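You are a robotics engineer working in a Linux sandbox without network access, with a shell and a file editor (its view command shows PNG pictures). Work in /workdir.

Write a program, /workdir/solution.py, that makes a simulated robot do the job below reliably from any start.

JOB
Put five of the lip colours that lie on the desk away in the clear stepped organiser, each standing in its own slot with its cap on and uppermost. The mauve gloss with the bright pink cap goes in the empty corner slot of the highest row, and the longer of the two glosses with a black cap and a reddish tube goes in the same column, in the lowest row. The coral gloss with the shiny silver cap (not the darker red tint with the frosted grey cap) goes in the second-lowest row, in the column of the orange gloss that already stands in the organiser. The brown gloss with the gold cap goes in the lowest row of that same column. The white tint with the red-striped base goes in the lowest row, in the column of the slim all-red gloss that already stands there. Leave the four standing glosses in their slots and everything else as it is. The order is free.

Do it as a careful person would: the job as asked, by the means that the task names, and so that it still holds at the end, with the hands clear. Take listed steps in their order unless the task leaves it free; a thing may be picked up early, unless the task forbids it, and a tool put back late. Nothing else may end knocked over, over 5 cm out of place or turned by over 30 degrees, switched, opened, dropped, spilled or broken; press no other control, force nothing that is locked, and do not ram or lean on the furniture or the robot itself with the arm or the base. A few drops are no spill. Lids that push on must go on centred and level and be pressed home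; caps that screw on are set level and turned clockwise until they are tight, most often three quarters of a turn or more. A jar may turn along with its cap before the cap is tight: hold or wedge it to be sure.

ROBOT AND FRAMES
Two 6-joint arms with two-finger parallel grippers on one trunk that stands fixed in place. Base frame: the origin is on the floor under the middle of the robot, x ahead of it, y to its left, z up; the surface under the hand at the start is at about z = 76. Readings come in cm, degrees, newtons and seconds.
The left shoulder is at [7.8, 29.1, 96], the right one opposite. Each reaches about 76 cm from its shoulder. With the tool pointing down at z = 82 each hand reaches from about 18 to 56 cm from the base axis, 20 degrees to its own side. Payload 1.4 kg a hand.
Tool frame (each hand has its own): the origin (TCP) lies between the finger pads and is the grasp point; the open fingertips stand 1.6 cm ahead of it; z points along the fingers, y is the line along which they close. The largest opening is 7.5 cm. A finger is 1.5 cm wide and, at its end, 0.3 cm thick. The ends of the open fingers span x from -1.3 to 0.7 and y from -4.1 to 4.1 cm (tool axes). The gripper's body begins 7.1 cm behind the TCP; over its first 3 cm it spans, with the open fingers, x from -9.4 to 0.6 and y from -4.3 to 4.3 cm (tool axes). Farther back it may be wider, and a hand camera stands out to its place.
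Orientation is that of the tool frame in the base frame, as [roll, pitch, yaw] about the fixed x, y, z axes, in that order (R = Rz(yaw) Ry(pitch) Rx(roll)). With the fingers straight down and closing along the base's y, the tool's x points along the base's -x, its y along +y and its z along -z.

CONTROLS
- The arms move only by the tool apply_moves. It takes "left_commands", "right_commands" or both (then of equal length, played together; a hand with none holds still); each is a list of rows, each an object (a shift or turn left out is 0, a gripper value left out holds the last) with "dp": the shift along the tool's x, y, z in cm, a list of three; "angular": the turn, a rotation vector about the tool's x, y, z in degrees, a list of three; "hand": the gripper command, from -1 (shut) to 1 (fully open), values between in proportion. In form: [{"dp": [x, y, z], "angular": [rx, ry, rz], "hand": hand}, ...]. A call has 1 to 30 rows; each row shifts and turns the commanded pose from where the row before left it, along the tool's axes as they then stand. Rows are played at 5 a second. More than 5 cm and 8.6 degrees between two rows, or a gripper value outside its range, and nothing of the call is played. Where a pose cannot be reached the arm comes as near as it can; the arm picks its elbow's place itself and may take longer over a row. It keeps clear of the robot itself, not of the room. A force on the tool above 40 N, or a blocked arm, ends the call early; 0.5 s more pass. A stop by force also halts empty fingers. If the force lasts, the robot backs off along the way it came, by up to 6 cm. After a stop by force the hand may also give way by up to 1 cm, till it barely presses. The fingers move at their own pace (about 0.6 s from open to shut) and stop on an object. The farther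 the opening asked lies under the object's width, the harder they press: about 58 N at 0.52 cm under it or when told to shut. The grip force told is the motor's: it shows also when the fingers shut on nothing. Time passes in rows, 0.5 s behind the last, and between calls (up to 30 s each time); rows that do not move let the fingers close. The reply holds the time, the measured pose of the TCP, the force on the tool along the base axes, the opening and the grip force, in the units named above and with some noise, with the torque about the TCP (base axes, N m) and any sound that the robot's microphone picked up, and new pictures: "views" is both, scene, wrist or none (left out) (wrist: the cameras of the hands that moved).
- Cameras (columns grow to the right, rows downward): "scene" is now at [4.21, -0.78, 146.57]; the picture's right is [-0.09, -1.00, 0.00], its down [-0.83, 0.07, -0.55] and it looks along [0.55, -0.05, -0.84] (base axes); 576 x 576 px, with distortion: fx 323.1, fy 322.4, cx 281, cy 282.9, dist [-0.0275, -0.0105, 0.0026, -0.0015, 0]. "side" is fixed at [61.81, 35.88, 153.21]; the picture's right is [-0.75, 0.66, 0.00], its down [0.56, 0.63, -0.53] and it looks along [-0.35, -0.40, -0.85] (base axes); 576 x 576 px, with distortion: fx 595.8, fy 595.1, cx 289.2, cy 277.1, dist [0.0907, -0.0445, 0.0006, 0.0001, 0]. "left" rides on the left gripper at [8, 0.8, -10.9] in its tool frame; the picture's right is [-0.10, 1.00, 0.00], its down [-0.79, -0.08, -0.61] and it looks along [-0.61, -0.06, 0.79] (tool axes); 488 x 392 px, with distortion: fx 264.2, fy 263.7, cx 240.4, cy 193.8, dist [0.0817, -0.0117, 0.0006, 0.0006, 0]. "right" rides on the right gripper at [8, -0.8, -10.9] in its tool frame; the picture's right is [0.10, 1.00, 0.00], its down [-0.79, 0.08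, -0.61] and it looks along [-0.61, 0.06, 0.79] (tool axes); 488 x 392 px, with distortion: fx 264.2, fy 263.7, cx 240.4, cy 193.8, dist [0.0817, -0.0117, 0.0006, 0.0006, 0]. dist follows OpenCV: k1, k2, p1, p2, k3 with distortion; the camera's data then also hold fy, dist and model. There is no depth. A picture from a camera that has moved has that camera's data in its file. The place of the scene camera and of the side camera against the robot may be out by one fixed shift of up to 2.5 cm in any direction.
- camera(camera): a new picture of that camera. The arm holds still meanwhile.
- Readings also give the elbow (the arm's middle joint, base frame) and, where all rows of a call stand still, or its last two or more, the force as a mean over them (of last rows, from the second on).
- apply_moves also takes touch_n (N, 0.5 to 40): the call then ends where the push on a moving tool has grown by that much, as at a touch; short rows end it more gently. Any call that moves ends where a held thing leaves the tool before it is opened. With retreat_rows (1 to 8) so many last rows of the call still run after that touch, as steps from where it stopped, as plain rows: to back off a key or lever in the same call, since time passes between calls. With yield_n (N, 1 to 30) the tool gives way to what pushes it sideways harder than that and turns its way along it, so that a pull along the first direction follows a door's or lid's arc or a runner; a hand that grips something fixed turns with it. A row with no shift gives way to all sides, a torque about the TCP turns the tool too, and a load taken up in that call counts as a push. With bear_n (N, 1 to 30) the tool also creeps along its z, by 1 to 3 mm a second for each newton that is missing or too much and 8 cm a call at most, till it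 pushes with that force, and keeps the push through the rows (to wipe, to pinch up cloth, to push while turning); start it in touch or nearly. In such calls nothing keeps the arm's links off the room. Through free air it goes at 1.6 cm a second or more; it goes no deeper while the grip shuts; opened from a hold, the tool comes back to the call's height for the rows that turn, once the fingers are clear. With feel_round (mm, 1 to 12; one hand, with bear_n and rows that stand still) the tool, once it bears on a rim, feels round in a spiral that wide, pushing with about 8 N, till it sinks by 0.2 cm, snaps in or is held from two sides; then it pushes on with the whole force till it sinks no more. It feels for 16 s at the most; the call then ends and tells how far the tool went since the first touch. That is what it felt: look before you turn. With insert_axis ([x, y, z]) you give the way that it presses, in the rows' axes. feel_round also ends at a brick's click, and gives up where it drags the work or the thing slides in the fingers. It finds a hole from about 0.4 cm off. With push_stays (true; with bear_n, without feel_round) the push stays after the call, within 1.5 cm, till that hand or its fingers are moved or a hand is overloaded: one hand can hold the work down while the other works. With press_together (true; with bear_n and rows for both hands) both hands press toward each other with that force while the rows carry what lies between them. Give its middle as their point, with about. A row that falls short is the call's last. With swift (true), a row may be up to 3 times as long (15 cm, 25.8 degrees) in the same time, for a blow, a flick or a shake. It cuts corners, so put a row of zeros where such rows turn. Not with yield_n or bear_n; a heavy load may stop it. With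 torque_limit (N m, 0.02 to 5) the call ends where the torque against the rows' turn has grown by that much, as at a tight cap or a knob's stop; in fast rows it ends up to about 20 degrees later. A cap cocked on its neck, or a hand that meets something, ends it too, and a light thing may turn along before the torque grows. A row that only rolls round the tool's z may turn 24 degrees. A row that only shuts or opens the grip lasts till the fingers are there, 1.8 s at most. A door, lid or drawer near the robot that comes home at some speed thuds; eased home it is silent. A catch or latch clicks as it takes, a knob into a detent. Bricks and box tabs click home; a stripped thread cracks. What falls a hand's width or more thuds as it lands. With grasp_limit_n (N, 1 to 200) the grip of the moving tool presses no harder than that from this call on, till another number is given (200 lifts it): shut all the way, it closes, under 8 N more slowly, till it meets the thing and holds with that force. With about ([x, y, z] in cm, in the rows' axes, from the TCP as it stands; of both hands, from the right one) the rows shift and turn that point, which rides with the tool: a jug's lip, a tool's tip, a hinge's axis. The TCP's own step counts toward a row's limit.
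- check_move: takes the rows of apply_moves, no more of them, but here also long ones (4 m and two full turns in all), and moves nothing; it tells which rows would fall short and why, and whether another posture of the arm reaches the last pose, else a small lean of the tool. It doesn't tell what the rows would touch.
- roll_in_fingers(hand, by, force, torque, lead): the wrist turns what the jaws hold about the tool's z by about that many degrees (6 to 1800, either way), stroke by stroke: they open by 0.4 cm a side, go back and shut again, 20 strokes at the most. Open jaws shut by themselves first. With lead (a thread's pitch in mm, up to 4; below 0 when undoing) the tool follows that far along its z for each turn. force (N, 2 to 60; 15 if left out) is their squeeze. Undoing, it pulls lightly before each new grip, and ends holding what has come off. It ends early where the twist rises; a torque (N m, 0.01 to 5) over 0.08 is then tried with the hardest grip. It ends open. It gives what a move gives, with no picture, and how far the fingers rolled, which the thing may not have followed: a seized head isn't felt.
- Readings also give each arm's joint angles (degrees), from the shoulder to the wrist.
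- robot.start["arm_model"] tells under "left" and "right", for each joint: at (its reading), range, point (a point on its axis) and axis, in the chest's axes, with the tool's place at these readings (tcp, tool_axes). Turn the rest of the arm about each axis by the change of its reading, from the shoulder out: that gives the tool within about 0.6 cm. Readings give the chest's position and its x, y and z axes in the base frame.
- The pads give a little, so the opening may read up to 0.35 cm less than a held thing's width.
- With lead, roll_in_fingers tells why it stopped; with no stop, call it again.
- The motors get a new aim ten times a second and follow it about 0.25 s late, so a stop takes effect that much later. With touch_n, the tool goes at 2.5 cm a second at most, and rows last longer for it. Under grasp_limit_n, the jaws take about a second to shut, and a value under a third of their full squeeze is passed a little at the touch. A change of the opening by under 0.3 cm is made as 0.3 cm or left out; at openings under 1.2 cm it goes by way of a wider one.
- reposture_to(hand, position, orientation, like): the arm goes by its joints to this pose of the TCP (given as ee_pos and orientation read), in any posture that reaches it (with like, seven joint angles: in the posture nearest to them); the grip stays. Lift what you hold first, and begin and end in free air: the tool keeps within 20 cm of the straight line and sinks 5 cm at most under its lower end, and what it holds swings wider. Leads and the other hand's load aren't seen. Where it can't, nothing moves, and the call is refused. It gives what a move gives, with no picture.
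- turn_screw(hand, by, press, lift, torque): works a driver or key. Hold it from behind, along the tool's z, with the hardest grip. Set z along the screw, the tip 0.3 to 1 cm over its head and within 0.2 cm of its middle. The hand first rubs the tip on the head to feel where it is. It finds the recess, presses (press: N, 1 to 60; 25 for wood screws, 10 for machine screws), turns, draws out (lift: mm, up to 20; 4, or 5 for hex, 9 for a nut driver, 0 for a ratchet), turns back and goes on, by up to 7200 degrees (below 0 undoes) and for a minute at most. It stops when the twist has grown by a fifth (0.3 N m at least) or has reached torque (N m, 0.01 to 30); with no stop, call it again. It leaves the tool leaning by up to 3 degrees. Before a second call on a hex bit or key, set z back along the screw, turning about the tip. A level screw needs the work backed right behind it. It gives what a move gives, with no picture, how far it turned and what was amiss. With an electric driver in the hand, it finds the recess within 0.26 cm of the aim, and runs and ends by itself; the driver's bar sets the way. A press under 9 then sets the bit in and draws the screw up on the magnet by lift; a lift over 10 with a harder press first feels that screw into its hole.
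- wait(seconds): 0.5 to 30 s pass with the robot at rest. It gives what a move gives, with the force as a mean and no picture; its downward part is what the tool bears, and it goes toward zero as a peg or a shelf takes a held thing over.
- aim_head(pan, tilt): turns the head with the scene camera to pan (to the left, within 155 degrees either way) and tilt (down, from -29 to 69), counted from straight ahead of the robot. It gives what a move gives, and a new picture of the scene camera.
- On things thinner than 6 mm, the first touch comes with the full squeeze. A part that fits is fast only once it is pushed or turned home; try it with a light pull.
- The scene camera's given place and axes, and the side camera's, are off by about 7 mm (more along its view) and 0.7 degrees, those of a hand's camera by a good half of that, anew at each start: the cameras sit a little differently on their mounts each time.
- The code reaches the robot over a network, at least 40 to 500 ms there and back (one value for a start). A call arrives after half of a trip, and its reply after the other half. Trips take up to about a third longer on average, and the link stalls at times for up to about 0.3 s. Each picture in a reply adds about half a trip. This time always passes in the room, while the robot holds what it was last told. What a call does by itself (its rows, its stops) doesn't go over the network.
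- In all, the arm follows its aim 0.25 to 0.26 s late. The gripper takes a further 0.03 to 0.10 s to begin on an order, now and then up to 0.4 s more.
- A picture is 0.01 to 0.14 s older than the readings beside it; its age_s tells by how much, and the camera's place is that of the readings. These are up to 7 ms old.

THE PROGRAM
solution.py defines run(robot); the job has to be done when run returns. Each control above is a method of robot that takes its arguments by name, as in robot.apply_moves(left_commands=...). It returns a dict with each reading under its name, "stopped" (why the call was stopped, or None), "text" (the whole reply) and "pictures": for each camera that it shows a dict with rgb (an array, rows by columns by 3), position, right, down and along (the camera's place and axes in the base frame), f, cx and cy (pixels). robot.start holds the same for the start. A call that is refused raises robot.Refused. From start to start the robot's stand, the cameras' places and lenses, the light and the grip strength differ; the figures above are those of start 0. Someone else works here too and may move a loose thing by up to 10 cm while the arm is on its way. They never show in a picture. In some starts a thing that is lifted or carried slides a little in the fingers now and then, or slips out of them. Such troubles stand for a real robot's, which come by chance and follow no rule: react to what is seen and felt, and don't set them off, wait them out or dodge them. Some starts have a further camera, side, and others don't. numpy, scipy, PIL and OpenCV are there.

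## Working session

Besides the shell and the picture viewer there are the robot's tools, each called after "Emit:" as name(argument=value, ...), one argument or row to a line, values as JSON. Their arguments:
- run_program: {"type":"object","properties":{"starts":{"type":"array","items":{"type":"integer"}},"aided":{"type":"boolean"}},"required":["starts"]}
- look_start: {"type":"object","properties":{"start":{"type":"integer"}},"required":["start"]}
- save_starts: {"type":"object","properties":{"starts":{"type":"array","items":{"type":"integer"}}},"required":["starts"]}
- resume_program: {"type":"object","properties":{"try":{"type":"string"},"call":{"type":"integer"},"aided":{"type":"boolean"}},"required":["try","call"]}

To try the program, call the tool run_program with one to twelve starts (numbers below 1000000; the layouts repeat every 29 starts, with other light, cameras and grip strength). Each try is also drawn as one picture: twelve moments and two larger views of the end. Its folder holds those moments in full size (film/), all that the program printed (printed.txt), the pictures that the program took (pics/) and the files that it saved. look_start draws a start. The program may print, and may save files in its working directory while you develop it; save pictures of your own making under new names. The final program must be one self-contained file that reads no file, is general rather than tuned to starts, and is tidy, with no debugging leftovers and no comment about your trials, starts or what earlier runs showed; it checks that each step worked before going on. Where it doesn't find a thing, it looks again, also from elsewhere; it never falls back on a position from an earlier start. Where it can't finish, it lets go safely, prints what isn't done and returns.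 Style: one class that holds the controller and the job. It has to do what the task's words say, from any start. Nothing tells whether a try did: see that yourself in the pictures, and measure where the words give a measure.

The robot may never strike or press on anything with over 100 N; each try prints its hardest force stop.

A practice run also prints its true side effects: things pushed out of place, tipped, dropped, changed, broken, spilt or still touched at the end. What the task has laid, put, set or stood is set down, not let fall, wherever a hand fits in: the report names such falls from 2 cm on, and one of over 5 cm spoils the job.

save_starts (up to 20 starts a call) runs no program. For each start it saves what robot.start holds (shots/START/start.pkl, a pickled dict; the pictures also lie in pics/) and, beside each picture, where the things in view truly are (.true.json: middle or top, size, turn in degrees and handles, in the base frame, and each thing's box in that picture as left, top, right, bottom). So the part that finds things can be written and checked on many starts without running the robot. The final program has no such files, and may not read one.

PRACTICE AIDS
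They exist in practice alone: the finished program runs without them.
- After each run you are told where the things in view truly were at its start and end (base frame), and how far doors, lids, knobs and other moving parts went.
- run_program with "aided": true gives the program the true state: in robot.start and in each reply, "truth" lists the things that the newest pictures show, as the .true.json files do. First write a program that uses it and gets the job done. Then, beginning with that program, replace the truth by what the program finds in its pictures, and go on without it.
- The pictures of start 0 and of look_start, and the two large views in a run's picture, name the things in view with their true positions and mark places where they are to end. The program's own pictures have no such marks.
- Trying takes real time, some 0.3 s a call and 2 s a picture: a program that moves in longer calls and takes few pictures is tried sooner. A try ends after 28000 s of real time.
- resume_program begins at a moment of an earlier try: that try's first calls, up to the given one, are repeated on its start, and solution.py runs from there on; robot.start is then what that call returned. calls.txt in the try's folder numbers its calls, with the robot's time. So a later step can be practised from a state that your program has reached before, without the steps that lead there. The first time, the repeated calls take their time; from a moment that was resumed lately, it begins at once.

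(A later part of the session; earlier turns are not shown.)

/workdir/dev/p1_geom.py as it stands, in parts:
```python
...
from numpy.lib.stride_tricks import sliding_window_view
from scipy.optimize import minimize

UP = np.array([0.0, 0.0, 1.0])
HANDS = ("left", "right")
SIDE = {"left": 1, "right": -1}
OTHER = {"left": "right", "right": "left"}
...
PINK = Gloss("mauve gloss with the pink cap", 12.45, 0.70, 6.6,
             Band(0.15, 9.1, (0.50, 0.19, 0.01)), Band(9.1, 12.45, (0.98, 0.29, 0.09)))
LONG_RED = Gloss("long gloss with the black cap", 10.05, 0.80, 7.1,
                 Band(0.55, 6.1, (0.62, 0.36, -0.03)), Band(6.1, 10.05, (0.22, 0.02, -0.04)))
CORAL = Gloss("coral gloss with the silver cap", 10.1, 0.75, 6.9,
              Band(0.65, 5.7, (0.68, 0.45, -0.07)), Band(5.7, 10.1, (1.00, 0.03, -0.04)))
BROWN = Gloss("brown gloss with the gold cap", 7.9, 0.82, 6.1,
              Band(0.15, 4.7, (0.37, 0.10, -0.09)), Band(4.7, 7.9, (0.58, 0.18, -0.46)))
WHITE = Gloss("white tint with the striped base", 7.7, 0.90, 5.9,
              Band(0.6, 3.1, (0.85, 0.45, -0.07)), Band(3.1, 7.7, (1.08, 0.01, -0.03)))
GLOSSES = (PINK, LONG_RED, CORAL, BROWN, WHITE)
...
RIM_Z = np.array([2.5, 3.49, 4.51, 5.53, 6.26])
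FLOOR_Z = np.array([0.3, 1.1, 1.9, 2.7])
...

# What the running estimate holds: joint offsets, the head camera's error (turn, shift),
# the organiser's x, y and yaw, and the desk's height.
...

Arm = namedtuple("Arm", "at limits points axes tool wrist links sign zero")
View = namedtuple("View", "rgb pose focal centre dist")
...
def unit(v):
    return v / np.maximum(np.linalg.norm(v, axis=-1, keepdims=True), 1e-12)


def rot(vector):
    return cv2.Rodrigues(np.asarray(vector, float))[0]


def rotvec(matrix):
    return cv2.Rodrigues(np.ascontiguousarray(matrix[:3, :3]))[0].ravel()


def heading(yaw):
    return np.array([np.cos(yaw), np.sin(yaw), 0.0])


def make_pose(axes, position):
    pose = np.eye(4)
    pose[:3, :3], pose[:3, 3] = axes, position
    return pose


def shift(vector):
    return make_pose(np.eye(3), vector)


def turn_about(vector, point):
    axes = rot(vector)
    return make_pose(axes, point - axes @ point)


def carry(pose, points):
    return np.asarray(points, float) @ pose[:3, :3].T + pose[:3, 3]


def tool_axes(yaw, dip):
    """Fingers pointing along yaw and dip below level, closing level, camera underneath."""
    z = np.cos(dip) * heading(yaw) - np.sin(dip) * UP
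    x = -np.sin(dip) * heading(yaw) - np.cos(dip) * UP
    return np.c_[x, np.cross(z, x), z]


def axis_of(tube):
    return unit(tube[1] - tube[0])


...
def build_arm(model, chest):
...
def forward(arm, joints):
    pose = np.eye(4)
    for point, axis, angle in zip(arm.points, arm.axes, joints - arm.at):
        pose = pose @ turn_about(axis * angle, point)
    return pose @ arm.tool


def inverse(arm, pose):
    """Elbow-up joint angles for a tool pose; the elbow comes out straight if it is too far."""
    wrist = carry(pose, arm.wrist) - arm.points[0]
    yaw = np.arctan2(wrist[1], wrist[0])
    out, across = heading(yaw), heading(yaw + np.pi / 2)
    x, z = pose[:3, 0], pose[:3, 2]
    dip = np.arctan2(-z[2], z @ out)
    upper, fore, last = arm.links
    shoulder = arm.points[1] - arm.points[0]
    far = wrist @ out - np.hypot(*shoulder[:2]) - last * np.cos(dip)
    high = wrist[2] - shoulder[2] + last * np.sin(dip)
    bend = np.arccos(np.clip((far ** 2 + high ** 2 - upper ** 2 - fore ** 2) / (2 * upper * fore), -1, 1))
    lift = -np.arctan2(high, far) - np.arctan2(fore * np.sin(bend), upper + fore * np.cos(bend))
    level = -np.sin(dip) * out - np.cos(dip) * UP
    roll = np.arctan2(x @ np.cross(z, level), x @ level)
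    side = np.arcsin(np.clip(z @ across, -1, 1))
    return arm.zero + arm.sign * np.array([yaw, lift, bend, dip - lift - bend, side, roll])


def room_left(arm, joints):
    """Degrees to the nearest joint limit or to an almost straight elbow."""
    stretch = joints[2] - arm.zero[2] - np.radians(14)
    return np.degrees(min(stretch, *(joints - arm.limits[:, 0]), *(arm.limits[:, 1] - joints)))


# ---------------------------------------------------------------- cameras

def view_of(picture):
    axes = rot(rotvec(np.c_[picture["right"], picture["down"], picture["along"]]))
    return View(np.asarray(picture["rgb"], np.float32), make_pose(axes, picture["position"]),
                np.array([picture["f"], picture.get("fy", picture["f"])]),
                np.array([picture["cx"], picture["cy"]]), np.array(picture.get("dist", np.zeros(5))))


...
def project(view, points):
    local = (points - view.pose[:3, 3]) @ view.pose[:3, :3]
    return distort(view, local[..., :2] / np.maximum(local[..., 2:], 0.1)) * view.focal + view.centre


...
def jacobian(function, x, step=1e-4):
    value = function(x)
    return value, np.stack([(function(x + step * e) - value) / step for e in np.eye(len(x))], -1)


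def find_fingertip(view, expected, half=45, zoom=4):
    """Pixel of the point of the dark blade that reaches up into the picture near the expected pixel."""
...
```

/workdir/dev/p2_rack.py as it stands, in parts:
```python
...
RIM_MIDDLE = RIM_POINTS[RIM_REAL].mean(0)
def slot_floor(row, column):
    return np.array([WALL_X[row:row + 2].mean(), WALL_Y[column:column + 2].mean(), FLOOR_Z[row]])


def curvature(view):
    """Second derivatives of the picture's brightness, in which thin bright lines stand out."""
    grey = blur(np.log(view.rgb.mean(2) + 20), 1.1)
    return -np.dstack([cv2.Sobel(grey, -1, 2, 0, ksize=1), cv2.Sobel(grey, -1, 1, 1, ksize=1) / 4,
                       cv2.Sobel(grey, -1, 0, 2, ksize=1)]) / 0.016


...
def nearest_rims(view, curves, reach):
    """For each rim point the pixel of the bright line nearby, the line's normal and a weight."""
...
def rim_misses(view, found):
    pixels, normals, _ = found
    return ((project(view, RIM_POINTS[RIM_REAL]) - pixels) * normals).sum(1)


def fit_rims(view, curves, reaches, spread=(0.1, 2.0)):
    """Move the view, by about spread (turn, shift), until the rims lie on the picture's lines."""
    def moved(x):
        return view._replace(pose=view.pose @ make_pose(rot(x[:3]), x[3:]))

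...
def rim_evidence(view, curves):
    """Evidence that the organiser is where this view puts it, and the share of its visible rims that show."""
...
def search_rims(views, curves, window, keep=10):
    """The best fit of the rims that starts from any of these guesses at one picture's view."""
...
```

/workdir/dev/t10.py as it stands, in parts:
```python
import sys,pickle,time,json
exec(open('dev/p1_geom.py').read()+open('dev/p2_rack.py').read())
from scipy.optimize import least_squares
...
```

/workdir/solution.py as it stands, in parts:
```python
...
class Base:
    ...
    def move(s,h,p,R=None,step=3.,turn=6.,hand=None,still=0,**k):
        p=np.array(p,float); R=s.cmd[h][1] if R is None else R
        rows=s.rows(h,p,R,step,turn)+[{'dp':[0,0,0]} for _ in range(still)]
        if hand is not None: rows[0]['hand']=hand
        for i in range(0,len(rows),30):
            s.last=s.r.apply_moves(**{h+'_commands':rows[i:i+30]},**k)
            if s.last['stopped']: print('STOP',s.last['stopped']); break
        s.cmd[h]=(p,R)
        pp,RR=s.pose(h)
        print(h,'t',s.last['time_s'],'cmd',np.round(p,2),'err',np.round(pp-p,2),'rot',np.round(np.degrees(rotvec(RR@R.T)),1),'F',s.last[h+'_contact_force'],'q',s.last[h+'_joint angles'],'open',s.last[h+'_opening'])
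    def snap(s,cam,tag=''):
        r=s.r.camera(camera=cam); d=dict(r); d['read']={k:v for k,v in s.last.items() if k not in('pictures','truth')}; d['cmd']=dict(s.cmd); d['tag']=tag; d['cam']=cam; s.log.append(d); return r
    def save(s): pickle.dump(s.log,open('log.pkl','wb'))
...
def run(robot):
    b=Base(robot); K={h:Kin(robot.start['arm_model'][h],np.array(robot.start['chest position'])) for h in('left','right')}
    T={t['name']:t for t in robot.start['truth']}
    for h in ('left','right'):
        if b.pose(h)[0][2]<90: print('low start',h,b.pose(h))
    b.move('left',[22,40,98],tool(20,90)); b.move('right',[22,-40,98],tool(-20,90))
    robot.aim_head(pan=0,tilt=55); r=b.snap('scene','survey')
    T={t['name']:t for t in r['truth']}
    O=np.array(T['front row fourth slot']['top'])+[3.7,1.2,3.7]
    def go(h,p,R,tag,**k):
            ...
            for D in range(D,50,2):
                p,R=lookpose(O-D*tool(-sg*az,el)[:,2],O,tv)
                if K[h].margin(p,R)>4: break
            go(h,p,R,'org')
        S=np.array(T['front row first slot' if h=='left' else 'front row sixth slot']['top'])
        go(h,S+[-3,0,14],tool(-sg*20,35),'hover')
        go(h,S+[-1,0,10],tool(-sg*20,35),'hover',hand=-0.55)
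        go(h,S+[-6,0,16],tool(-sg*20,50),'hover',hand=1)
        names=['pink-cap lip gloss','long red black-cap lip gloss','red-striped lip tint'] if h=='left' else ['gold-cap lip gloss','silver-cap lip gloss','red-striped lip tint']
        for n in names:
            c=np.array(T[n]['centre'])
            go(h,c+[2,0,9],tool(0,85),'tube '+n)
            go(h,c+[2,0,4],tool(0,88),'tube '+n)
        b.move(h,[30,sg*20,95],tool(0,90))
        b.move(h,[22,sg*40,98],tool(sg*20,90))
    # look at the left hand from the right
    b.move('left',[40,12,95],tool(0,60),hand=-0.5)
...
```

```bash
cd /workdir; python - <<'E'
import re
s=open('dev/p1_geom.py').read()
old=s[s.index("# What the running estimate holds"):s.index("Arm = namedtuple")]
new='''# What the running estimate holds: each arm's joint offsets and the sway (turn, shift) of its tool
# that they leave unexplained, the head camera's error (turn, shift), the organiser's x, y and yaw,
# and the desk's height.
OFFSETS = {"left": slice(0, 6), "right": slice(6, 12)}
SWAY = {"left": slice(12, 18), "right": slice(18, 24)}
HEAD, RACK, DESK = slice(24, 30), slice(30, 33), 33
OFFSET_SPREAD = np.radians([0.6, 3.0, 5.0, 4.0, 1.5, 3.5])
SWAY_SPREAD = np.repeat([0.008, 0.15], 3)
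HEAD_SPREAD = np.repeat([0.013, 1.6], 3)
RACK_SPREAD = np.array([12.0, 12.0, 0.4])
DESK_HEIGHT, DESK_SPREAD = 76.0, 0.3

# The gripper in its tool frame, and how far each joint trails its command.
PAD = np.array([0.0, 0.0, 1.0])
FULL_OPENING = 7.5
JOINT_LAG = np.radians([0.15, 0.6, 0.45, 0.4, 0.33, 0.25])

'''
s=s.replace(old,new)
s=s.replace('''def turn_about(vector, point):''','''def nudge(turn_and_shift):
    return make_pose(rot(turn_and_shift[:3]), turn_and_shift[3:])


def turn_about(vector, point):''')
s=s.replace('''def axis_of(tube):
    return unit(tube[1] - tube[0])
''','''def between(start, goal, share):
    turn = rotvec(start[:3, :3].T @ goal[:3, :3])
    return make_pose(start[:3, :3] @ rot(share * turn), start[:3, 3] + share * (goal[:3, 3] - start[:3, 3]))


def yaw_of(vector):
    return np.arctan2(vector[1], vector[0])


def axis_of(tube):
    return unit(tube[1] - tube[0])


def lying_tube(gloss, middle, yaw):
    return middle + np.outer([-0.5, 0.5], gloss.length * heading(yaw))


def fingertips(opening):
    """The corners of the two fingers' ends, those on the camera's side first."""
    return np.array([[x, side * (opening / 2 + 0.2), 1.55] for x in (0.62, -0.5) for side in (-1, 1)])
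''')
s=s.replace('''    yaw = np.arctan2(wrist[1], wrist[0])
''','''    yaw = yaw_of(wrist)
''')
open('dev/p1_geom.py','w').write(s)
E
cat > dev/p4_job.py <<'E'


# ---------------------------------------------------------------- the job

class Setback(Exception):
    """A step did not work; the job looks again and tries anew."""


class LipColourJob:
    """Controller of both arms, running estimate of where things are, and the job itself."""

    def __init__(self, robot):
        self.robot, self.readings = robot, robot.start
        chest = make_pose(np.array(robot.start["chest axes"]).T, robot.start["chest position"])
        self.arms = {hand: build_arm(robot.start["arm_model"][hand], chest) for hand in HANDS}
        self.mounts = {hand: np.linalg.inv(self.read_pose(hand)) @ view_of(robot.start["pictures"][hand]).pose
                       for hand in HANDS}
        self.lead = {hand: np.zeros(6) for hand in HANDS}
        spread = np.r_[OFFSET_SPREAD, OFFSET_SPREAD, SWAY_SPREAD, SWAY_SPREAD, HEAD_SPREAD, RACK_SPREAD, DESK_SPREAD]
        self.state, self.covariance = np.zeros(len(spread)), np.diag(spread ** 2)
        self.state[DESK] = DESK_HEIGHT
        self.random = np.random.default_rng(0)
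        self.lying, self.slots = {}, {}

    # ------------------------------------------------------------ where things are

    def read_pose(self, hand):
        roll, pitch, yaw = np.radians(self.readings[hand + "_orientation"])
        return make_pose(rot([0, 0, yaw]) @ rot([0, pitch, 0]) @ rot([roll, 0, 0]), self.readings[hand + "_ee_pos"])

    def joints(self, hand):
        return inverse(self.arms[hand], self.read_pose(hand))

    def opening(self, hand):
        return self.readings[hand + "_opening"]

    def tool_pose(self, hand, state=None):
        """Where the tool truly is, as far as the estimate knows."""
        state = self.state if state is None else state
        return forward(self.arms[hand], self.joints(hand) + state[OFFSETS[hand]]) @ nudge(state[SWAY[hand]])

    def joints_for(self, hand, pose):
        """The joint readings at which the tool truly has this pose."""
        swayless = pose @ np.linalg.inv(nudge(self.state[SWAY[hand]]))
        return inverse(self.arms[hand], swayless) - self.state[OFFSETS[hand]]

    def room(self, hand, *poses):
        """Degrees that the arm has to spare at the hardest of these poses."""
        arm, offsets = self.arms[hand], self.state[OFFSETS[hand]]
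        return min(room_left(arm, joints + part) for joints in (self.joints_for(hand, pose) for pose in poses)
                   for part in (0, offsets))

    def rack_pose(self, state=None):
        state = self.state if state is None else state
        x, y, yaw = state[RACK]
        return make_pose(rot(yaw * UP), [x, y, state[DESK]])

    def placed(self, camera, view, state=None):
        """The view with its camera where the estimate puts it."""
        state = self.state if state is None else state
        if camera in HANDS:
            return view._replace(pose=self.tool_pose(camera, state) @ self.mounts[camera])
        return view._replace(pose=shift(state[HEAD][3:]) @ view.pose @ make_pose(rot(state[HEAD][:3]), 0))

    def from_rack(self, camera, view, state=None):
        """The view with its camera placed in the organiser's frame."""
        return view._replace(pose=np.linalg.inv(self.rack_pose(state)) @ self.placed(camera, view, state).pose)

    def learn(self, misses, spread):
        """Kalman update with misses(state), which should be zero to within spread."""
        state, before = self.state, np.linalg.inv(self.covariance)
        for count in range(4):
            miss, slope = jacobian(lambda x: misses(x) / spread, state, 1e-5)
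            weight = 1 / (1 + miss ** 2) if count and len(miss) > 6 else np.ones(len(miss))
            after = np.linalg.inv(before + slope.T @ (slope * weight[:, None]))
            state = state - after @ (slope.T @ (weight * miss) + before @ (state - self.state))
        self.state, self.covariance = state, (after + after.T) / 2

    def forget(self, part, spread, keep=0.0):
        """Let this part of the estimate fade toward its first spread."""
        self.covariance[part] *= keep
        self.covariance[:, part] *= keep
        self.covariance[part, part] += np.diag((1 - keep ** 2) * spread ** 2)

    def picture(self, camera):
        return view_of(self.robot.camera(camera=camera)["pictures"][camera])

    def register(self, camera, view, search=False):
        """Correct the estimate by the organiser's rims in this picture; False if they don't show."""
        curves, guess = curvature(view), self.from_rack(camera, view)
        if search:
            states = self.random.multivariate_normal(self.state, 1.5 * self.covariance, 600, check_valid="ignore")
            fit = search_rims([self.from_rack(camera, view, state) for state in states], curves, 20)
        else:
            fit = fit_rims(guess, curves, (7, 5, 4, 3, 2), (0.015, 0.3))
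        evidence, share = rim_evidence(fit, curves)
        if share < 0.55 or evidence < (0.3 if search else 0.05):
            return False
        found = nearest_rims(fit, curves, 2)
        self.learn(lambda state: rim_misses(self.from_rack(camera, view, state), found) * np.sqrt(found[2]), 1.2)
        return True

    # ------------------------------------------------------------ moving

    def play(self, hand, rows, **options):
        """Play rows on one arm and keep track of its joints' lead; False if they were stopped."""
        before = self.joints(hand)
        for first in range(0, len(rows), 30):
            self.readings = self.robot.apply_moves(**{hand + "_commands": rows[first:first + 30]}, **options)
            if self.readings["stopped"]:
                break
        keep = np.exp(-0.005 - np.linalg.norm(self.joints(hand) - before) / 1.5)
        self.state[SWAY[hand]] *= keep
        self.forget(SWAY[hand], SWAY_SPREAD, keep)
        return not self.readings["stopped"]

    def move(self, hand, *goals, pace=3.0, opening=None, **options):
        """Take the tool along straight lines through these poses; False if something stopped it."""
        arm, pose, start = self.arms[hand], self.tool_pose(hand), self.joints(hand)
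        joints, lead = start, self.lead[hand]
        aim, rows = forward(arm, joints + lead), []
        for goal in goals:
            step = np.linalg.inv(pose) @ goal
            count = int(max(np.linalg.norm(step[:3, 3]), np.degrees(np.linalg.norm(rotvec(step))) / 2) / pace) + 1
            for share in np.arange(1, count + 1) / count:
                ahead = np.clip(self.joints_for(hand, between(pose, goal, share)), *(arm.limits + [0.03, -0.03]).T)
                lead = np.clip(lead + 12 * (ahead - joints), -JOINT_LAG, JOINT_LAG)
                joints, last, aim = ahead, aim, forward(arm, ahead + lead)
                rows += rows_between(last, aim)
            pose = goal
        if opening is not None:
            rows[0]["hand"] = 2 * opening / FULL_OPENING - 1
        done = self.play(hand, rows + [{"dp": [0, 0, 0]}], **options)
        self.lead[hand] = np.clip(joints + lead - self.joints(hand), -JOINT_LAG, JOINT_LAG) * done
        return done

    def go(self, hand, *goals, **options):
        if not self.move(hand, *goals, **options):
            raise Setback(f"the {hand} arm was stopped: {self.readings['stopped']}")

    def settle(self, hand, goal, point=PAD, within=0.1):
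        """Go to a pose and take up what friction leaves short, till this point of the tool is there."""
        for _ in range(4):
            self.go(hand, goal, pace=1.5)
            if np.linalg.norm(carry(goal, point) - carry(self.tool_pose(hand), point)) < within:
                break

    def set_fingers(self, hand, opening, **options):
        self.play(hand, [{"hand": 2 * opening / FULL_OPENING - 1}, {"dp": [0, 0, 0]}], **options)

    def park_pose(self, hand):
        return make_pose(tool_axes(SIDE[hand] * 0.35, np.pi / 2), [22, SIDE[hand] * 40, self.state[DESK] + 22])

    def travel(self, hand, goal, **options):
        """Take an empty hand to a pose, well above the things on the desk while it goes far."""
        pose, height = self.tool_pose(hand), self.state[DESK] + 10
        far = np.linalg.norm((goal - pose)[:2, 3]) > 6
        over = [shift((height - end[2, 3]) * UP) @ end for end in (pose, goal) if far and end[2, 3] < height]
        self.go(hand, *over, goal, **options)

    def park(self, hand):
        goal = self.park_pose(hand)
        if np.linalg.norm((goal - self.tool_pose(hand))[:3, 3]) > 3:
            self.travel(hand, goal, opening=FULL_OPENING)

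    def touch_down(self, hand, goal):
        """Lower the tool through a pose at which it should meet the desk, until it does."""
        self.settle(hand, shift(1.2 * UP) @ goal, within=0.25)
        if self.move(hand, shift(-1.0 * UP) @ goal, pace=0.25, touch_n=4):
            raise Setback("the desk was not felt")

    # ------------------------------------------------------------ getting to know the place

    def calibrate_mount(self, hand):
        """Shift the hand's camera on its mount so that it sees the fingertips where they are."""
        for back in (0, 4, -4):
            self.travel(hand, shift([0, -SIDE[hand] * back, 0]) @ self.park_pose(hand), opening=FULL_OPENING)
            view, tips = self.picture(hand)._replace(pose=self.mounts[hand]), fingertips(self.opening(hand))[:2]
            seen = np.array([find_fingertip(view, pixel) for pixel in project(view, tips)])
            fit = least_squares(lambda x: (project(view, tips - x) - seen).ravel(), np.zeros(3))
            if np.abs(fit.fun).max() < 1.5 and np.linalg.norm(fit.x) < 2.5:
                self.mounts[hand] = shift(fit.x) @ self.mounts[hand]
                return

    def expect_true_reach(self, hand):
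        """The joints' offsets largely cancel at the fingertips in the middle of the arm's range."""
        arm = self.arms[hand]
        pose = make_pose(tool_axes(0, np.pi / 2), [35, SIDE[hand] * 15, DESK_HEIGHT + 5])
        joints = inverse(arm, pose)
        self.learn(lambda state: (forward(arm, joints + state[OFFSETS[hand]]) - pose)[:3, 3], 0.6)

    def find_organiser(self, view):
        curves, seen = curvature(view), self.placed("scene", view)
        guesses = itertools.product(range(38, 85, 7), range(-35, 36, 7), np.radians(range(-30, 31, 3)))
        views = [view._replace(pose=np.linalg.inv(make_pose(rot(yaw * UP), [x, y, self.state[DESK]])) @ seen.pose)
                 for x, y, yaw in guesses]
        fit = search_rims(views, curves, 14)
        if rim_evidence(fit, curves)[0] < 0.2:
            return False
        pose, found = seen.pose @ np.linalg.inv(fit.pose), nearest_rims(fit, curves, 2)
        self.state[RACK] = *pose[:2, 3], yaw_of(pose[:, 0])
        self.forget(RACK, RACK_SPREAD)
        self.learn(lambda state: rim_misses(self.from_rack("scene", view, state), found) * np.sqrt(found[2]), 1.2)
        return True

    def viewpoint(self, hand, target, yaw, dip, distance):
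        """Tool pose from which the camera looks at the target along about this yaw and dip."""
        for farther in range(0, 24, 2):
            eye = target - (distance + farther) * tool_axes(yaw, dip)[:, 2]
            axes = tool_axes(yaw, dip + np.radians(20))
            pose = make_pose(axes, eye - axes @ self.mounts[hand][:3, 3])
            if self.room(hand, pose) > 8:
                return pose
        raise Setback(f"the {hand} hand can't look at the organiser")

    def calibrate_arm(self, hand):
        views = []
        for yaw, dip, distance in ((25, 40, 32), (50, 30, 28), (10, 28, 24)):
            middle = carry(self.rack_pose(), RIM_MIDDLE)
            self.travel(hand, self.viewpoint(hand, middle, -SIDE[hand] * np.radians(yaw), np.radians(dip), distance))
            view = self.picture(hand)
            if self.register(hand, view, search=True):
                views.append(self.from_rack(hand, view))
        self.park(hand)
        return views

    # ------------------------------------------------------------ picking up

    def grip_pose(self, gloss, tube, dip, along=None, flip=0.0, lean=0.0):
        """Tool pose with the fingers on both sides of a lying tube and their ends on the desk."""
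        axis = axis_of(tube)
        axes = rot(lean * axis) @ tool_axes(yaw_of(axis) + flip, dip)
        pose = make_pose(axes, tube[0] + (along or gloss.length / 2) * axis - axes @ PAD)
        return shift((self.state[DESK] - carry(pose, fingertips(2 * gloss.radius))[:, 2].min()) * UP) @ pose

    def holds(self, hand, gloss):
        return abs(self.opening(hand) - 2 * gloss.radius) < 0.5

    def pick(self, hand, gloss, grip):
        """Take the lying tube with grip(tube) as the tool's pose; gives the tube in the tool's frame."""
        for height in (7.5, 3.0):
            self.travel(hand, shift(height * UP) @ grip(self.lying[gloss]), opening=FULL_OPENING)
            expected, seen = self.lying[gloss], self.look_down(hand, gloss)
            self.lying[gloss] = seen
            if seen is None or np.abs(seen - expected).max() > (4.0 if height > 5 else 1.5):
                raise Setback(f"the {gloss.name} is not where it was")
        self.set_fingers(hand, 2 * gloss.radius + 2.0)
        self.touch_down(hand, grip(seen))
        self.set_fingers(hand, 0.0, grasp_limit_n=GRIP_FORCE)
        held = carry(np.linalg.inv(self.tool_pose(hand)), seen) * [1, 0, 1]
        self.go(hand, shift(3.0 * UP) @ self.tool_pose(hand), pace=1.0)
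        if not self.holds(hand, gloss):
            raise Setback(f"the fingers missed the {gloss.name}")
        return held

    def slanted_grip(self, gloss, tube):
        return self.grip_pose(gloss, tube, np.pi / 2 + self.slant(gloss), gloss.grip)

    def slant(self, gloss):
        return np.radians(35 if self.slots[gloss][0] < 2 else 28)

    def stage(self, hand, gloss):
        """Lay the tube where the hand can take it with the fingers slanting toward its bottom."""
        def grip(tube):
            return self.grip_pose(gloss, tube, np.pi / 2)

        spot = lying_tube(gloss, np.array([30, SIDE[hand] * 27, self.state[DESK] + gloss.radius]),
                          SIDE[hand] * np.radians(50))
        self.pick(hand, gloss, grip)
        self.go(hand, shift(3.0 * UP) @ grip(spot), pace=2.0)
        self.touch_down(hand, grip(spot))
        self.set_fingers(hand, 2 * gloss.radius + 1.0)
        self.go(hand, shift(4.0 * UP) @ self.tool_pose(hand), pace=1.5)
        self.lying[gloss] = spot

    # ------------------------------------------------------------ putting in

    def upright_pose(self, hand, gloss, held, height):
        """Tool pose that holds the tube upright with its bottom this high over its slot's floor."""
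        bottom = carry(self.rack_pose(), slot_floor(*self.slots[gloss])) + height * UP
        axes = tool_axes(yaw_of(bottom - self.arms[hand].points[0]), self.slant(gloss))
        axes = rot(np.cross(axes @ axis_of(held), UP)) @ axes
        return make_pose(axes, bottom - axes @ held[0])

    def insert(self, hand, gloss, held):
        row = self.slots[gloss][0]
        depth = RIM_Z[row + 1] - FLOOR_Z[row]
        hover = self.upright_pose(hand, gloss, held, depth + 1.5)
        self.go(hand, shift(2.0 * UP - 5.0 * unit(hover[:3, 2] * [1, 1, 0])) @ hover, hover, pace=2.0)
        for height in (depth + 1.5, depth + 0.4, depth - 1.5, 0.6):
            for _ in range(3):
                self.settle(hand, self.upright_pose(hand, gloss, held, height), held[0])
                held = self.sight_held(hand, gloss, held)
                miss = carry(self.upright_pose(hand, gloss, held, height), held) - carry(self.tool_pose(hand), held)
                if np.linalg.norm(miss[0, :2]) < 0.15:
                    break
        self.move(hand, self.upright_pose(hand, gloss, held, -0.4), pace=0.2, touch_n=3)
        self.set_fingers(hand, 2 * gloss.radius + 1.0)
        pose = self.tool_pose(hand)
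        back = -unit(pose[:3, 2] * [1, 1, 0])
        self.go(hand, shift(3.0 * back + 1.0 * UP) @ pose, shift(7.0 * back + 5.0 * UP) @ pose, pace=1.0)

    def put_away(self, gloss):
        slot = carry(self.rack_pose(), slot_floor(*self.slots[gloss]))
        hand = "left" if slot[1] + self.lying[gloss][:, 1].mean() > 0 else "right"
        self.park(OTHER[hand])
        self.stage(hand, gloss)
        watcher = OTHER[hand]
        target = slot + 3.0 * UP
        self.travel(watcher, self.viewpoint(watcher, target, -SIDE[watcher] * np.radians(48), np.radians(30), 26))
        self.register(watcher, self.picture(watcher), search=True)
        held = self.pick(hand, gloss, lambda tube: self.slanted_grip(gloss, tube))
        self.insert(hand, gloss, held)
        self.picture(watcher)

    def run(self):
        for hand in HANDS:
            self.expect_true_reach(hand)
            self.calibrate_mount(hand)
        self.readings = self.robot.aim_head(pan=0, tilt=55)
        view = self.picture("scene")
        self.find_organiser(view)
        views = [view for hand in HANDS for view in self.calibrate_arm(hand)]
        self.slots = {PINK: (3, 0), LONG_RED: (0, 0), CORAL: (1, 5), BROWN: (0, 5), WHITE: (0, 3)}
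        self.survey()
        for gloss in GLOSSES:
            try:
                self.put_away(gloss)
            except Setback as setback:
                print(setback)
                return
        for hand in HANDS:
            self.park(hand)


def run(robot):
    LipColourJob(robot).run()
E
python - <<'E'
s=open('/workdir/dev/p1_geom.py').read()
s=s.replace("from scipy.optimize import minimize","from scipy.optimize import least_squares, minimize")
s=s.replace("FULL_OPENING = 7.5\n","FULL_OPENING, GRIP_FORCE = 7.5, 25\n")
s=s.replace('''# ---------------------------------------------------------------- cameras
''','''def rows_between(start, goal):
    """Rows that take the command from one pose to another, within the limits of a row."""
    whole = np.linalg.inv(start) @ goal
    count = int(max(np.linalg.norm(whole[:3, 3]) / 4.8, np.linalg.norm(rotvec(whole)) / 0.145)) + 1
    poses = [between(start, goal, share) for share in np.linspace(0, 1, count + 1)]
    steps = [np.linalg.inv(before) @ after for before, after in zip(poses, poses[1:])]
    return [{"dp": step[:3, 3].tolist(), "angular": np.degrees(rotvec(step)).tolist()} for step in steps]


# ---------------------------------------------------------------- cameras
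''')
s=s.replace('''def rotvec(matrix):
    return cv2.Rodrigues(np.ascontiguousarray(matrix[:3, :3]))[0].ravel()''','''def rotvec(matrix):
    return Rotation.from_matrix(matrix[:3, :3]).as_rotvec()''')
s=s.replace("from scipy.optimize import least_squares, minimize","from scipy.optimize import least_squares, minimize\nfrom scipy.spatial.transform import Rotation")
open('/workdir/dev/p1_geom.py','w').write(s)
s=open('/workdir/dev/p2_rack.py').read()
s=s.replace("view.pose @ make_pose(rot(x[:3]), x[3:])","view.pose @ nudge(x)")
open('/workdir/dev/p2_rack.py','w').write(s)
E
: > dev/p3_tubes.py
cat > dev/devwrap.py <<'E'


# ================= DEV ONLY
import pickle, time, traceback
np.set_printoptions(precision=2, suppress=True, linewidth=220)
NAMES = {PINK: 'pink-cap lip gloss', LONG_RED: 'long red black-cap lip gloss', CORAL: 'silver-cap lip gloss',
         BROWN: 'gold-cap lip gloss', WHITE: 'red-striped lip tint'}
BODY = {PINK: 9.2, LONG_RED: 6.8, CORAL: 6.4, BROWN: 5.2, WHITE: 3.7}


class Spy:
    def __init__(s, robot, job):
        s._r, s._j, s.start, s.Refused, s.n = robot, job, robot.start, robot.Refused, 0

    def __getattr__(s, name):
        def call(**k):
            r = getattr(s._r, name)(**k); s.n += 1; j = s._j
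            if 'truth' in r and r.get('pictures'):
                j.truth = r['truth']
            if name == 'apply_moves':
                h = 'left' if 'left_commands' in k else 'right'
                j.say(f"#{s.n} t{r['time_s']:.0f} {h[0]} n{len(k[h + '_commands'])}", {a: b for a, b in k.items() if 'commands' not in a} or '',
                      r[h + '_ee_pos'], 'F', r[h + '_contact_force'], 'o', r[h + '_opening'], r[h + '_grasp_force'], r['stopped'] or '',
                      [l for l in r['text'].split('\n') if 'sound' in l.lower() or 'heard' in l.lower()] or '')
            if name == 'camera':
                j.shots.append(dict(cam=k['camera'], pic=r['pictures'][k['camera']], truth=r.get('truth'), call=s.n, tag=j.tag,
                                    read={a: b for a, b in j.readings.items() if a not in ('pictures', 'truth', 'text', 'arm_model')}))
            return r
        return call


class Dev(LipColourJob):
    def __init__(s, robot):
        s.shots, s.out, s.truth, s.tag = [], open('log.txt', 'w'), None, ''
        super().__init__(Spy(robot, s))

    def say(s, *a):
        print(*a, file=s.out, flush=True)

    def note(s, shot, **k):
        shot.update(state=s.state.copy(), tools={h: s.tool_pose(h) for h in HANDS}, rack=s.rack_pose(), **k)
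        shot['pose'] = s.placed(shot['cam'], view_of(shot['pic'])).pose

    def picture(s, camera):
        v = super().picture(camera); s.note(s.shots[-1]); return v

    def true_tube(s, gloss, truth=None):
        T = {t['name']: t for t in (truth or s.truth or [])}
        b, c = T.get(NAMES[gloss]), T.get(NAMES[gloss] + ' cap')
        if not b or not c:
            return None
        a = unit(np.array(c['centre']) - b['centre'])
        return np.array(b['centre']) + np.outer([-BODY[gloss] / 2, gloss.length - BODY[gloss] / 2], a)

    def register(s, camera, view, search=False):
        g = s.from_rack(camera, view); t = time.time(); ok = super().register(camera, view, search); w = s.from_rack(camera, view)
        s.say(f'  pic{len(s.shots) - 1} reg', camera, 'search' if search else '', ok, np.round(rim_evidence(w, curvature(view)), 2), 'd', carry(np.linalg.inv(w.pose), RIM_MIDDLE) - carry(np.linalg.inv(g.pose), RIM_MIDDLE),
              np.degrees(rotvec(np.linalg.inv(g.pose) @ w.pose)), 'rack', s.state[RACK] * [1, 1, 57.3], '%.2f' % s.state[DESK],
              *(['off', np.degrees(s.state[OFFSETS[camera]]), 'sway', s.state[SWAY[camera]] * np.repeat([57.3, 1], 3)] if camera in HANDS else []), '%.1fs' % (time.time() - t))
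        for shot in s.shots[::-1]:
            if shot['cam'] == camera:
                s.note(shot, registered=ok); break
        return ok

    def touch_down(s, hand, goal):
        super().touch_down(hand, goal)
        s.say('  touch: tips at', carry(s.tool_pose(hand), fingertips(s.opening(hand)))[:, 2], 'desk %.2f' % s.state[DESK])

    def settle(s, hand, goal, point=PAD, within=0.1):
        super().settle(hand, goal, point, within)
        s.say('  settled', carry(s.tool_pose(hand), point) - carry(goal, point), np.degrees(rotvec(np.linalg.inv(goal) @ s.tool_pose(hand))))

    def put_away(s, gloss, *a):
        s.tag = NAMES[gloss]; s.say('=====', gloss.name); return super().put_away(gloss, *a)

#OVERRIDES


def run(robot):
    job = Dev(robot)
    try:
        job.run()
    except Exception:
        traceback.print_exc()
    for shot in job.shots:
        shot['pic'] = dict(shot['pic'], rgb=np.asarray(shot['pic']['rgb'], np.uint8))
    pickle.dump(dict(shots=job.shots, mounts=job.mounts), open('shots.pkl', 'wb'))
E
cat > dev/ov_aided.py <<'E'
    def survey(s):
        s.picture('scene'); s.lying = {g: s.true_tube(g) for g in GLOSSES}
        s.say({g.name: t for g, t in s.lying.items()})

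    def look_down(s, hand, gloss):
        s.picture(hand); s.shots[-1]['kind'] = 'down'; t = s.true_tube(gloss)
        s.say(f'  pic{len(s.shots) - 1} down', None if t is None else t.ravel())
        return s.lying[gloss] if t is None else t

    def sight_held(s, hand, gloss, held):
        tube = None
        for h in (hand, OTHER[hand]):
            s.register(h, s.picture(h)); s.shots[-1].update(kind='held', holder=hand, held=held)
            t = s.true_tube(gloss); tube = tube if t is None else t
        T = {t['name']: t for t in s.truth0}
        if tube is None:
            return held
        a, b = np.array(T['front row first slot']['top']), np.array(T['front row sixth slot']['top'])
        R = rot([0, 0, np.radians(-1.2)]); rack = make_pose(R, (a + b) / 2 - R @ [-3.77, 0, .3])
        new = carry(np.linalg.inv(s.tool_pose(hand)) @ s.rack_pose() @ np.linalg.inv(rack), tube)
        s.say('  held', new.ravel(), 'was', held.ravel(), 'true miss', carry(np.linalg.inv(rack), tube).ravel() - np.tile(slot_floor(*s.slots[gloss]), 2))
        return new

    def find_organiser(s, view):
        s.truth0 = s.truth; return super().find_organiser(view)
E
cat > dev/build.sh <<'E'
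#!/bin/bash
# usage: build.sh [final | dev [overrides-file]]
cd /workdir
cat dev/p1_geom.py dev/p2_rack.py dev/p3_tubes.py dev/p4_job.py > solution.py
cp solution.py dev/core.py
if [ "$1" != final ]; then
python - "$2" <<'P'
import sys
s=open('dev/devwrap.py').read()
open('solution.py','a').write(s.replace('#OVERRIDES',open(sys.argv[1]).read() if sys.argv[1] else ''))
P
fi
python -c "import ast;ast.parse(open('solution.py').read())" && wc -l solution.py
E
chmod +x dev/build.sh; dev/build.sh dev dev/ov_aided.py; python -c "
import pickle; d=pickle.load(open('shots/0/start.pkl','rb')); print(d['pictures'].keys())"
```

```text
838 solution.py
dict_keys(['scene', 'right', 'left', 'side'])
```

Emit:
run_program(
  starts=[0],
  aided=true,
)

```text
start 0: the program ran to its end; ended at 119 s after 76 calls; force stops 0; side effects: none; picture: runs/005_start0/film.png
truly, at the start (base frame, cm): pink-cap lip gloss middle [32.6, 16.0, 76.7], turned -90.0 degrees; back row first slot top [63.6, 7.5, 78.7], turned -91.0 degrees; silver-cap lip gloss middle [31.2, -8.0, 76.8], turned -90.0 degrees; second row sixth slot top [58.3, -4.9, 77.1], turned -91.0 degrees; long red black-cap lip gloss middle [31.4, 8.0, 76.8], turned -90.0 degrees; front row first slot top [56.1, 7.7, 76.3], turned -91.0 degrees; red-striped lip tint middle [31.8, 0.0, 76.9], turned -90.0 degrees; front row fourth slot top [55.9, 0.2, 76.3], turned -91.0 degrees; gold-cap lip gloss middle [32.6, -16.0, 76.8], turned -90.0 degrees; front row sixth slot top [55.8, -4.8, 76.3], turned -91.0 degrees; gold-cap lip gloss cap middle [34.8, -16.0, 76.8], turned -90.0 degrees; silver-cap lip gloss cap middle [33.9, -8.0, 76.8], turned -90.0 degrees; pink-cap lip gloss cap middle [35.5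, 16.0, 76.7], turned -90.0 degrees; long red black-cap lip gloss cap middle [33.9, 8.0, 76.8], turned -90.0 degrees; red-striped lip tint cap middle [34.7, 0.0, 76.9], turned -90.0 degrees; purple lip cream middle [48.1, -7.3, 76.8], turned -13.0 degrees
truly, at the end (base frame, cm): pink-cap lip gloss middle [63.8, 7.6, 83.3], turned -114.0 degrees; back row first slot top [63.6, 7.5, 78.7], turned -91.0 degrees; silver-cap lip gloss middle [31.2, -8.0, 76.8], turned -90.0 degrees; second row sixth slot top [58.3, -4.9, 77.1], turned -91.0 degrees; long red black-cap lip gloss middle [31.4, 8.0, 76.8], turned -90.0 degrees; front row first slot top [56.1, 7.7, 76.3], turned -91.0 degrees; red-striped lip tint middle [31.8, 0.0, 76.9], turned -90.0 degrees; front row fourth slot top [55.9, 0.2, 76.3], turned -91.0 degrees; gold-cap lip gloss middle [32.6, -16.0, 76.8], turned -90.0 degrees; front row sixth slot top [55.8, -4.8, 76.3], turned -91.0 degrees; slim red lip gloss cap middle [63.3, -0.1, 85.7], turned -86.0 degrees; slim black lip gloss cap middle [63.4, -2.4, 85.8], turned -90.0 degrees; tulip-top lip gloss cap middle [63.5, 2.6, 85.3], turned -90.0 degrees; pink-cap lip gloss cap middle [63.8, 7.6, 86.2], turned -114.0 degrees; orange lip gloss cap middle [63.3, -5.3, 85.8], turned -90.0 degrees; tulip-top lip gloss middle [63.5, 2.6, 83.1], turned -90.0 degrees
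truly, parts that move: teal hair claw jaw turns from 0 (shut) to 50 (open) degrees: -0 at the start, -0 to -0 on the way, -0 at the end; maroon hair claw jaw turns from 0 (shut) to 50 (open) degrees: -0 at the start, -0 to -0 on the way, -0 at the end
Traceback (most recent call last):
  File "solution.py", line 833, in run
    job.run()
    ~~~~~~~^^
  File "solution.py", line 717, in run
    self.put_away(gloss)
    ~~~~~~~~~~~~~^^^^^^^
  File "solution.py", line 800, in put_away
    s.tag = NAMES[gloss]; s.say('=====', gloss.name); return super().put_away(gloss, *a)
                                                             ~~~~~~~~~~~~~~~~^^^^^^^^^^^
  File "solution.py", line 694, in put_away
    hand = "left" if slot[1] + self.lying[gloss][:, 1].mean() > 0 else "right"
                               ~~~~~~~~~~~~~~~~~^^^^^^
TypeError: 'NoneType' object is not subscriptable
```

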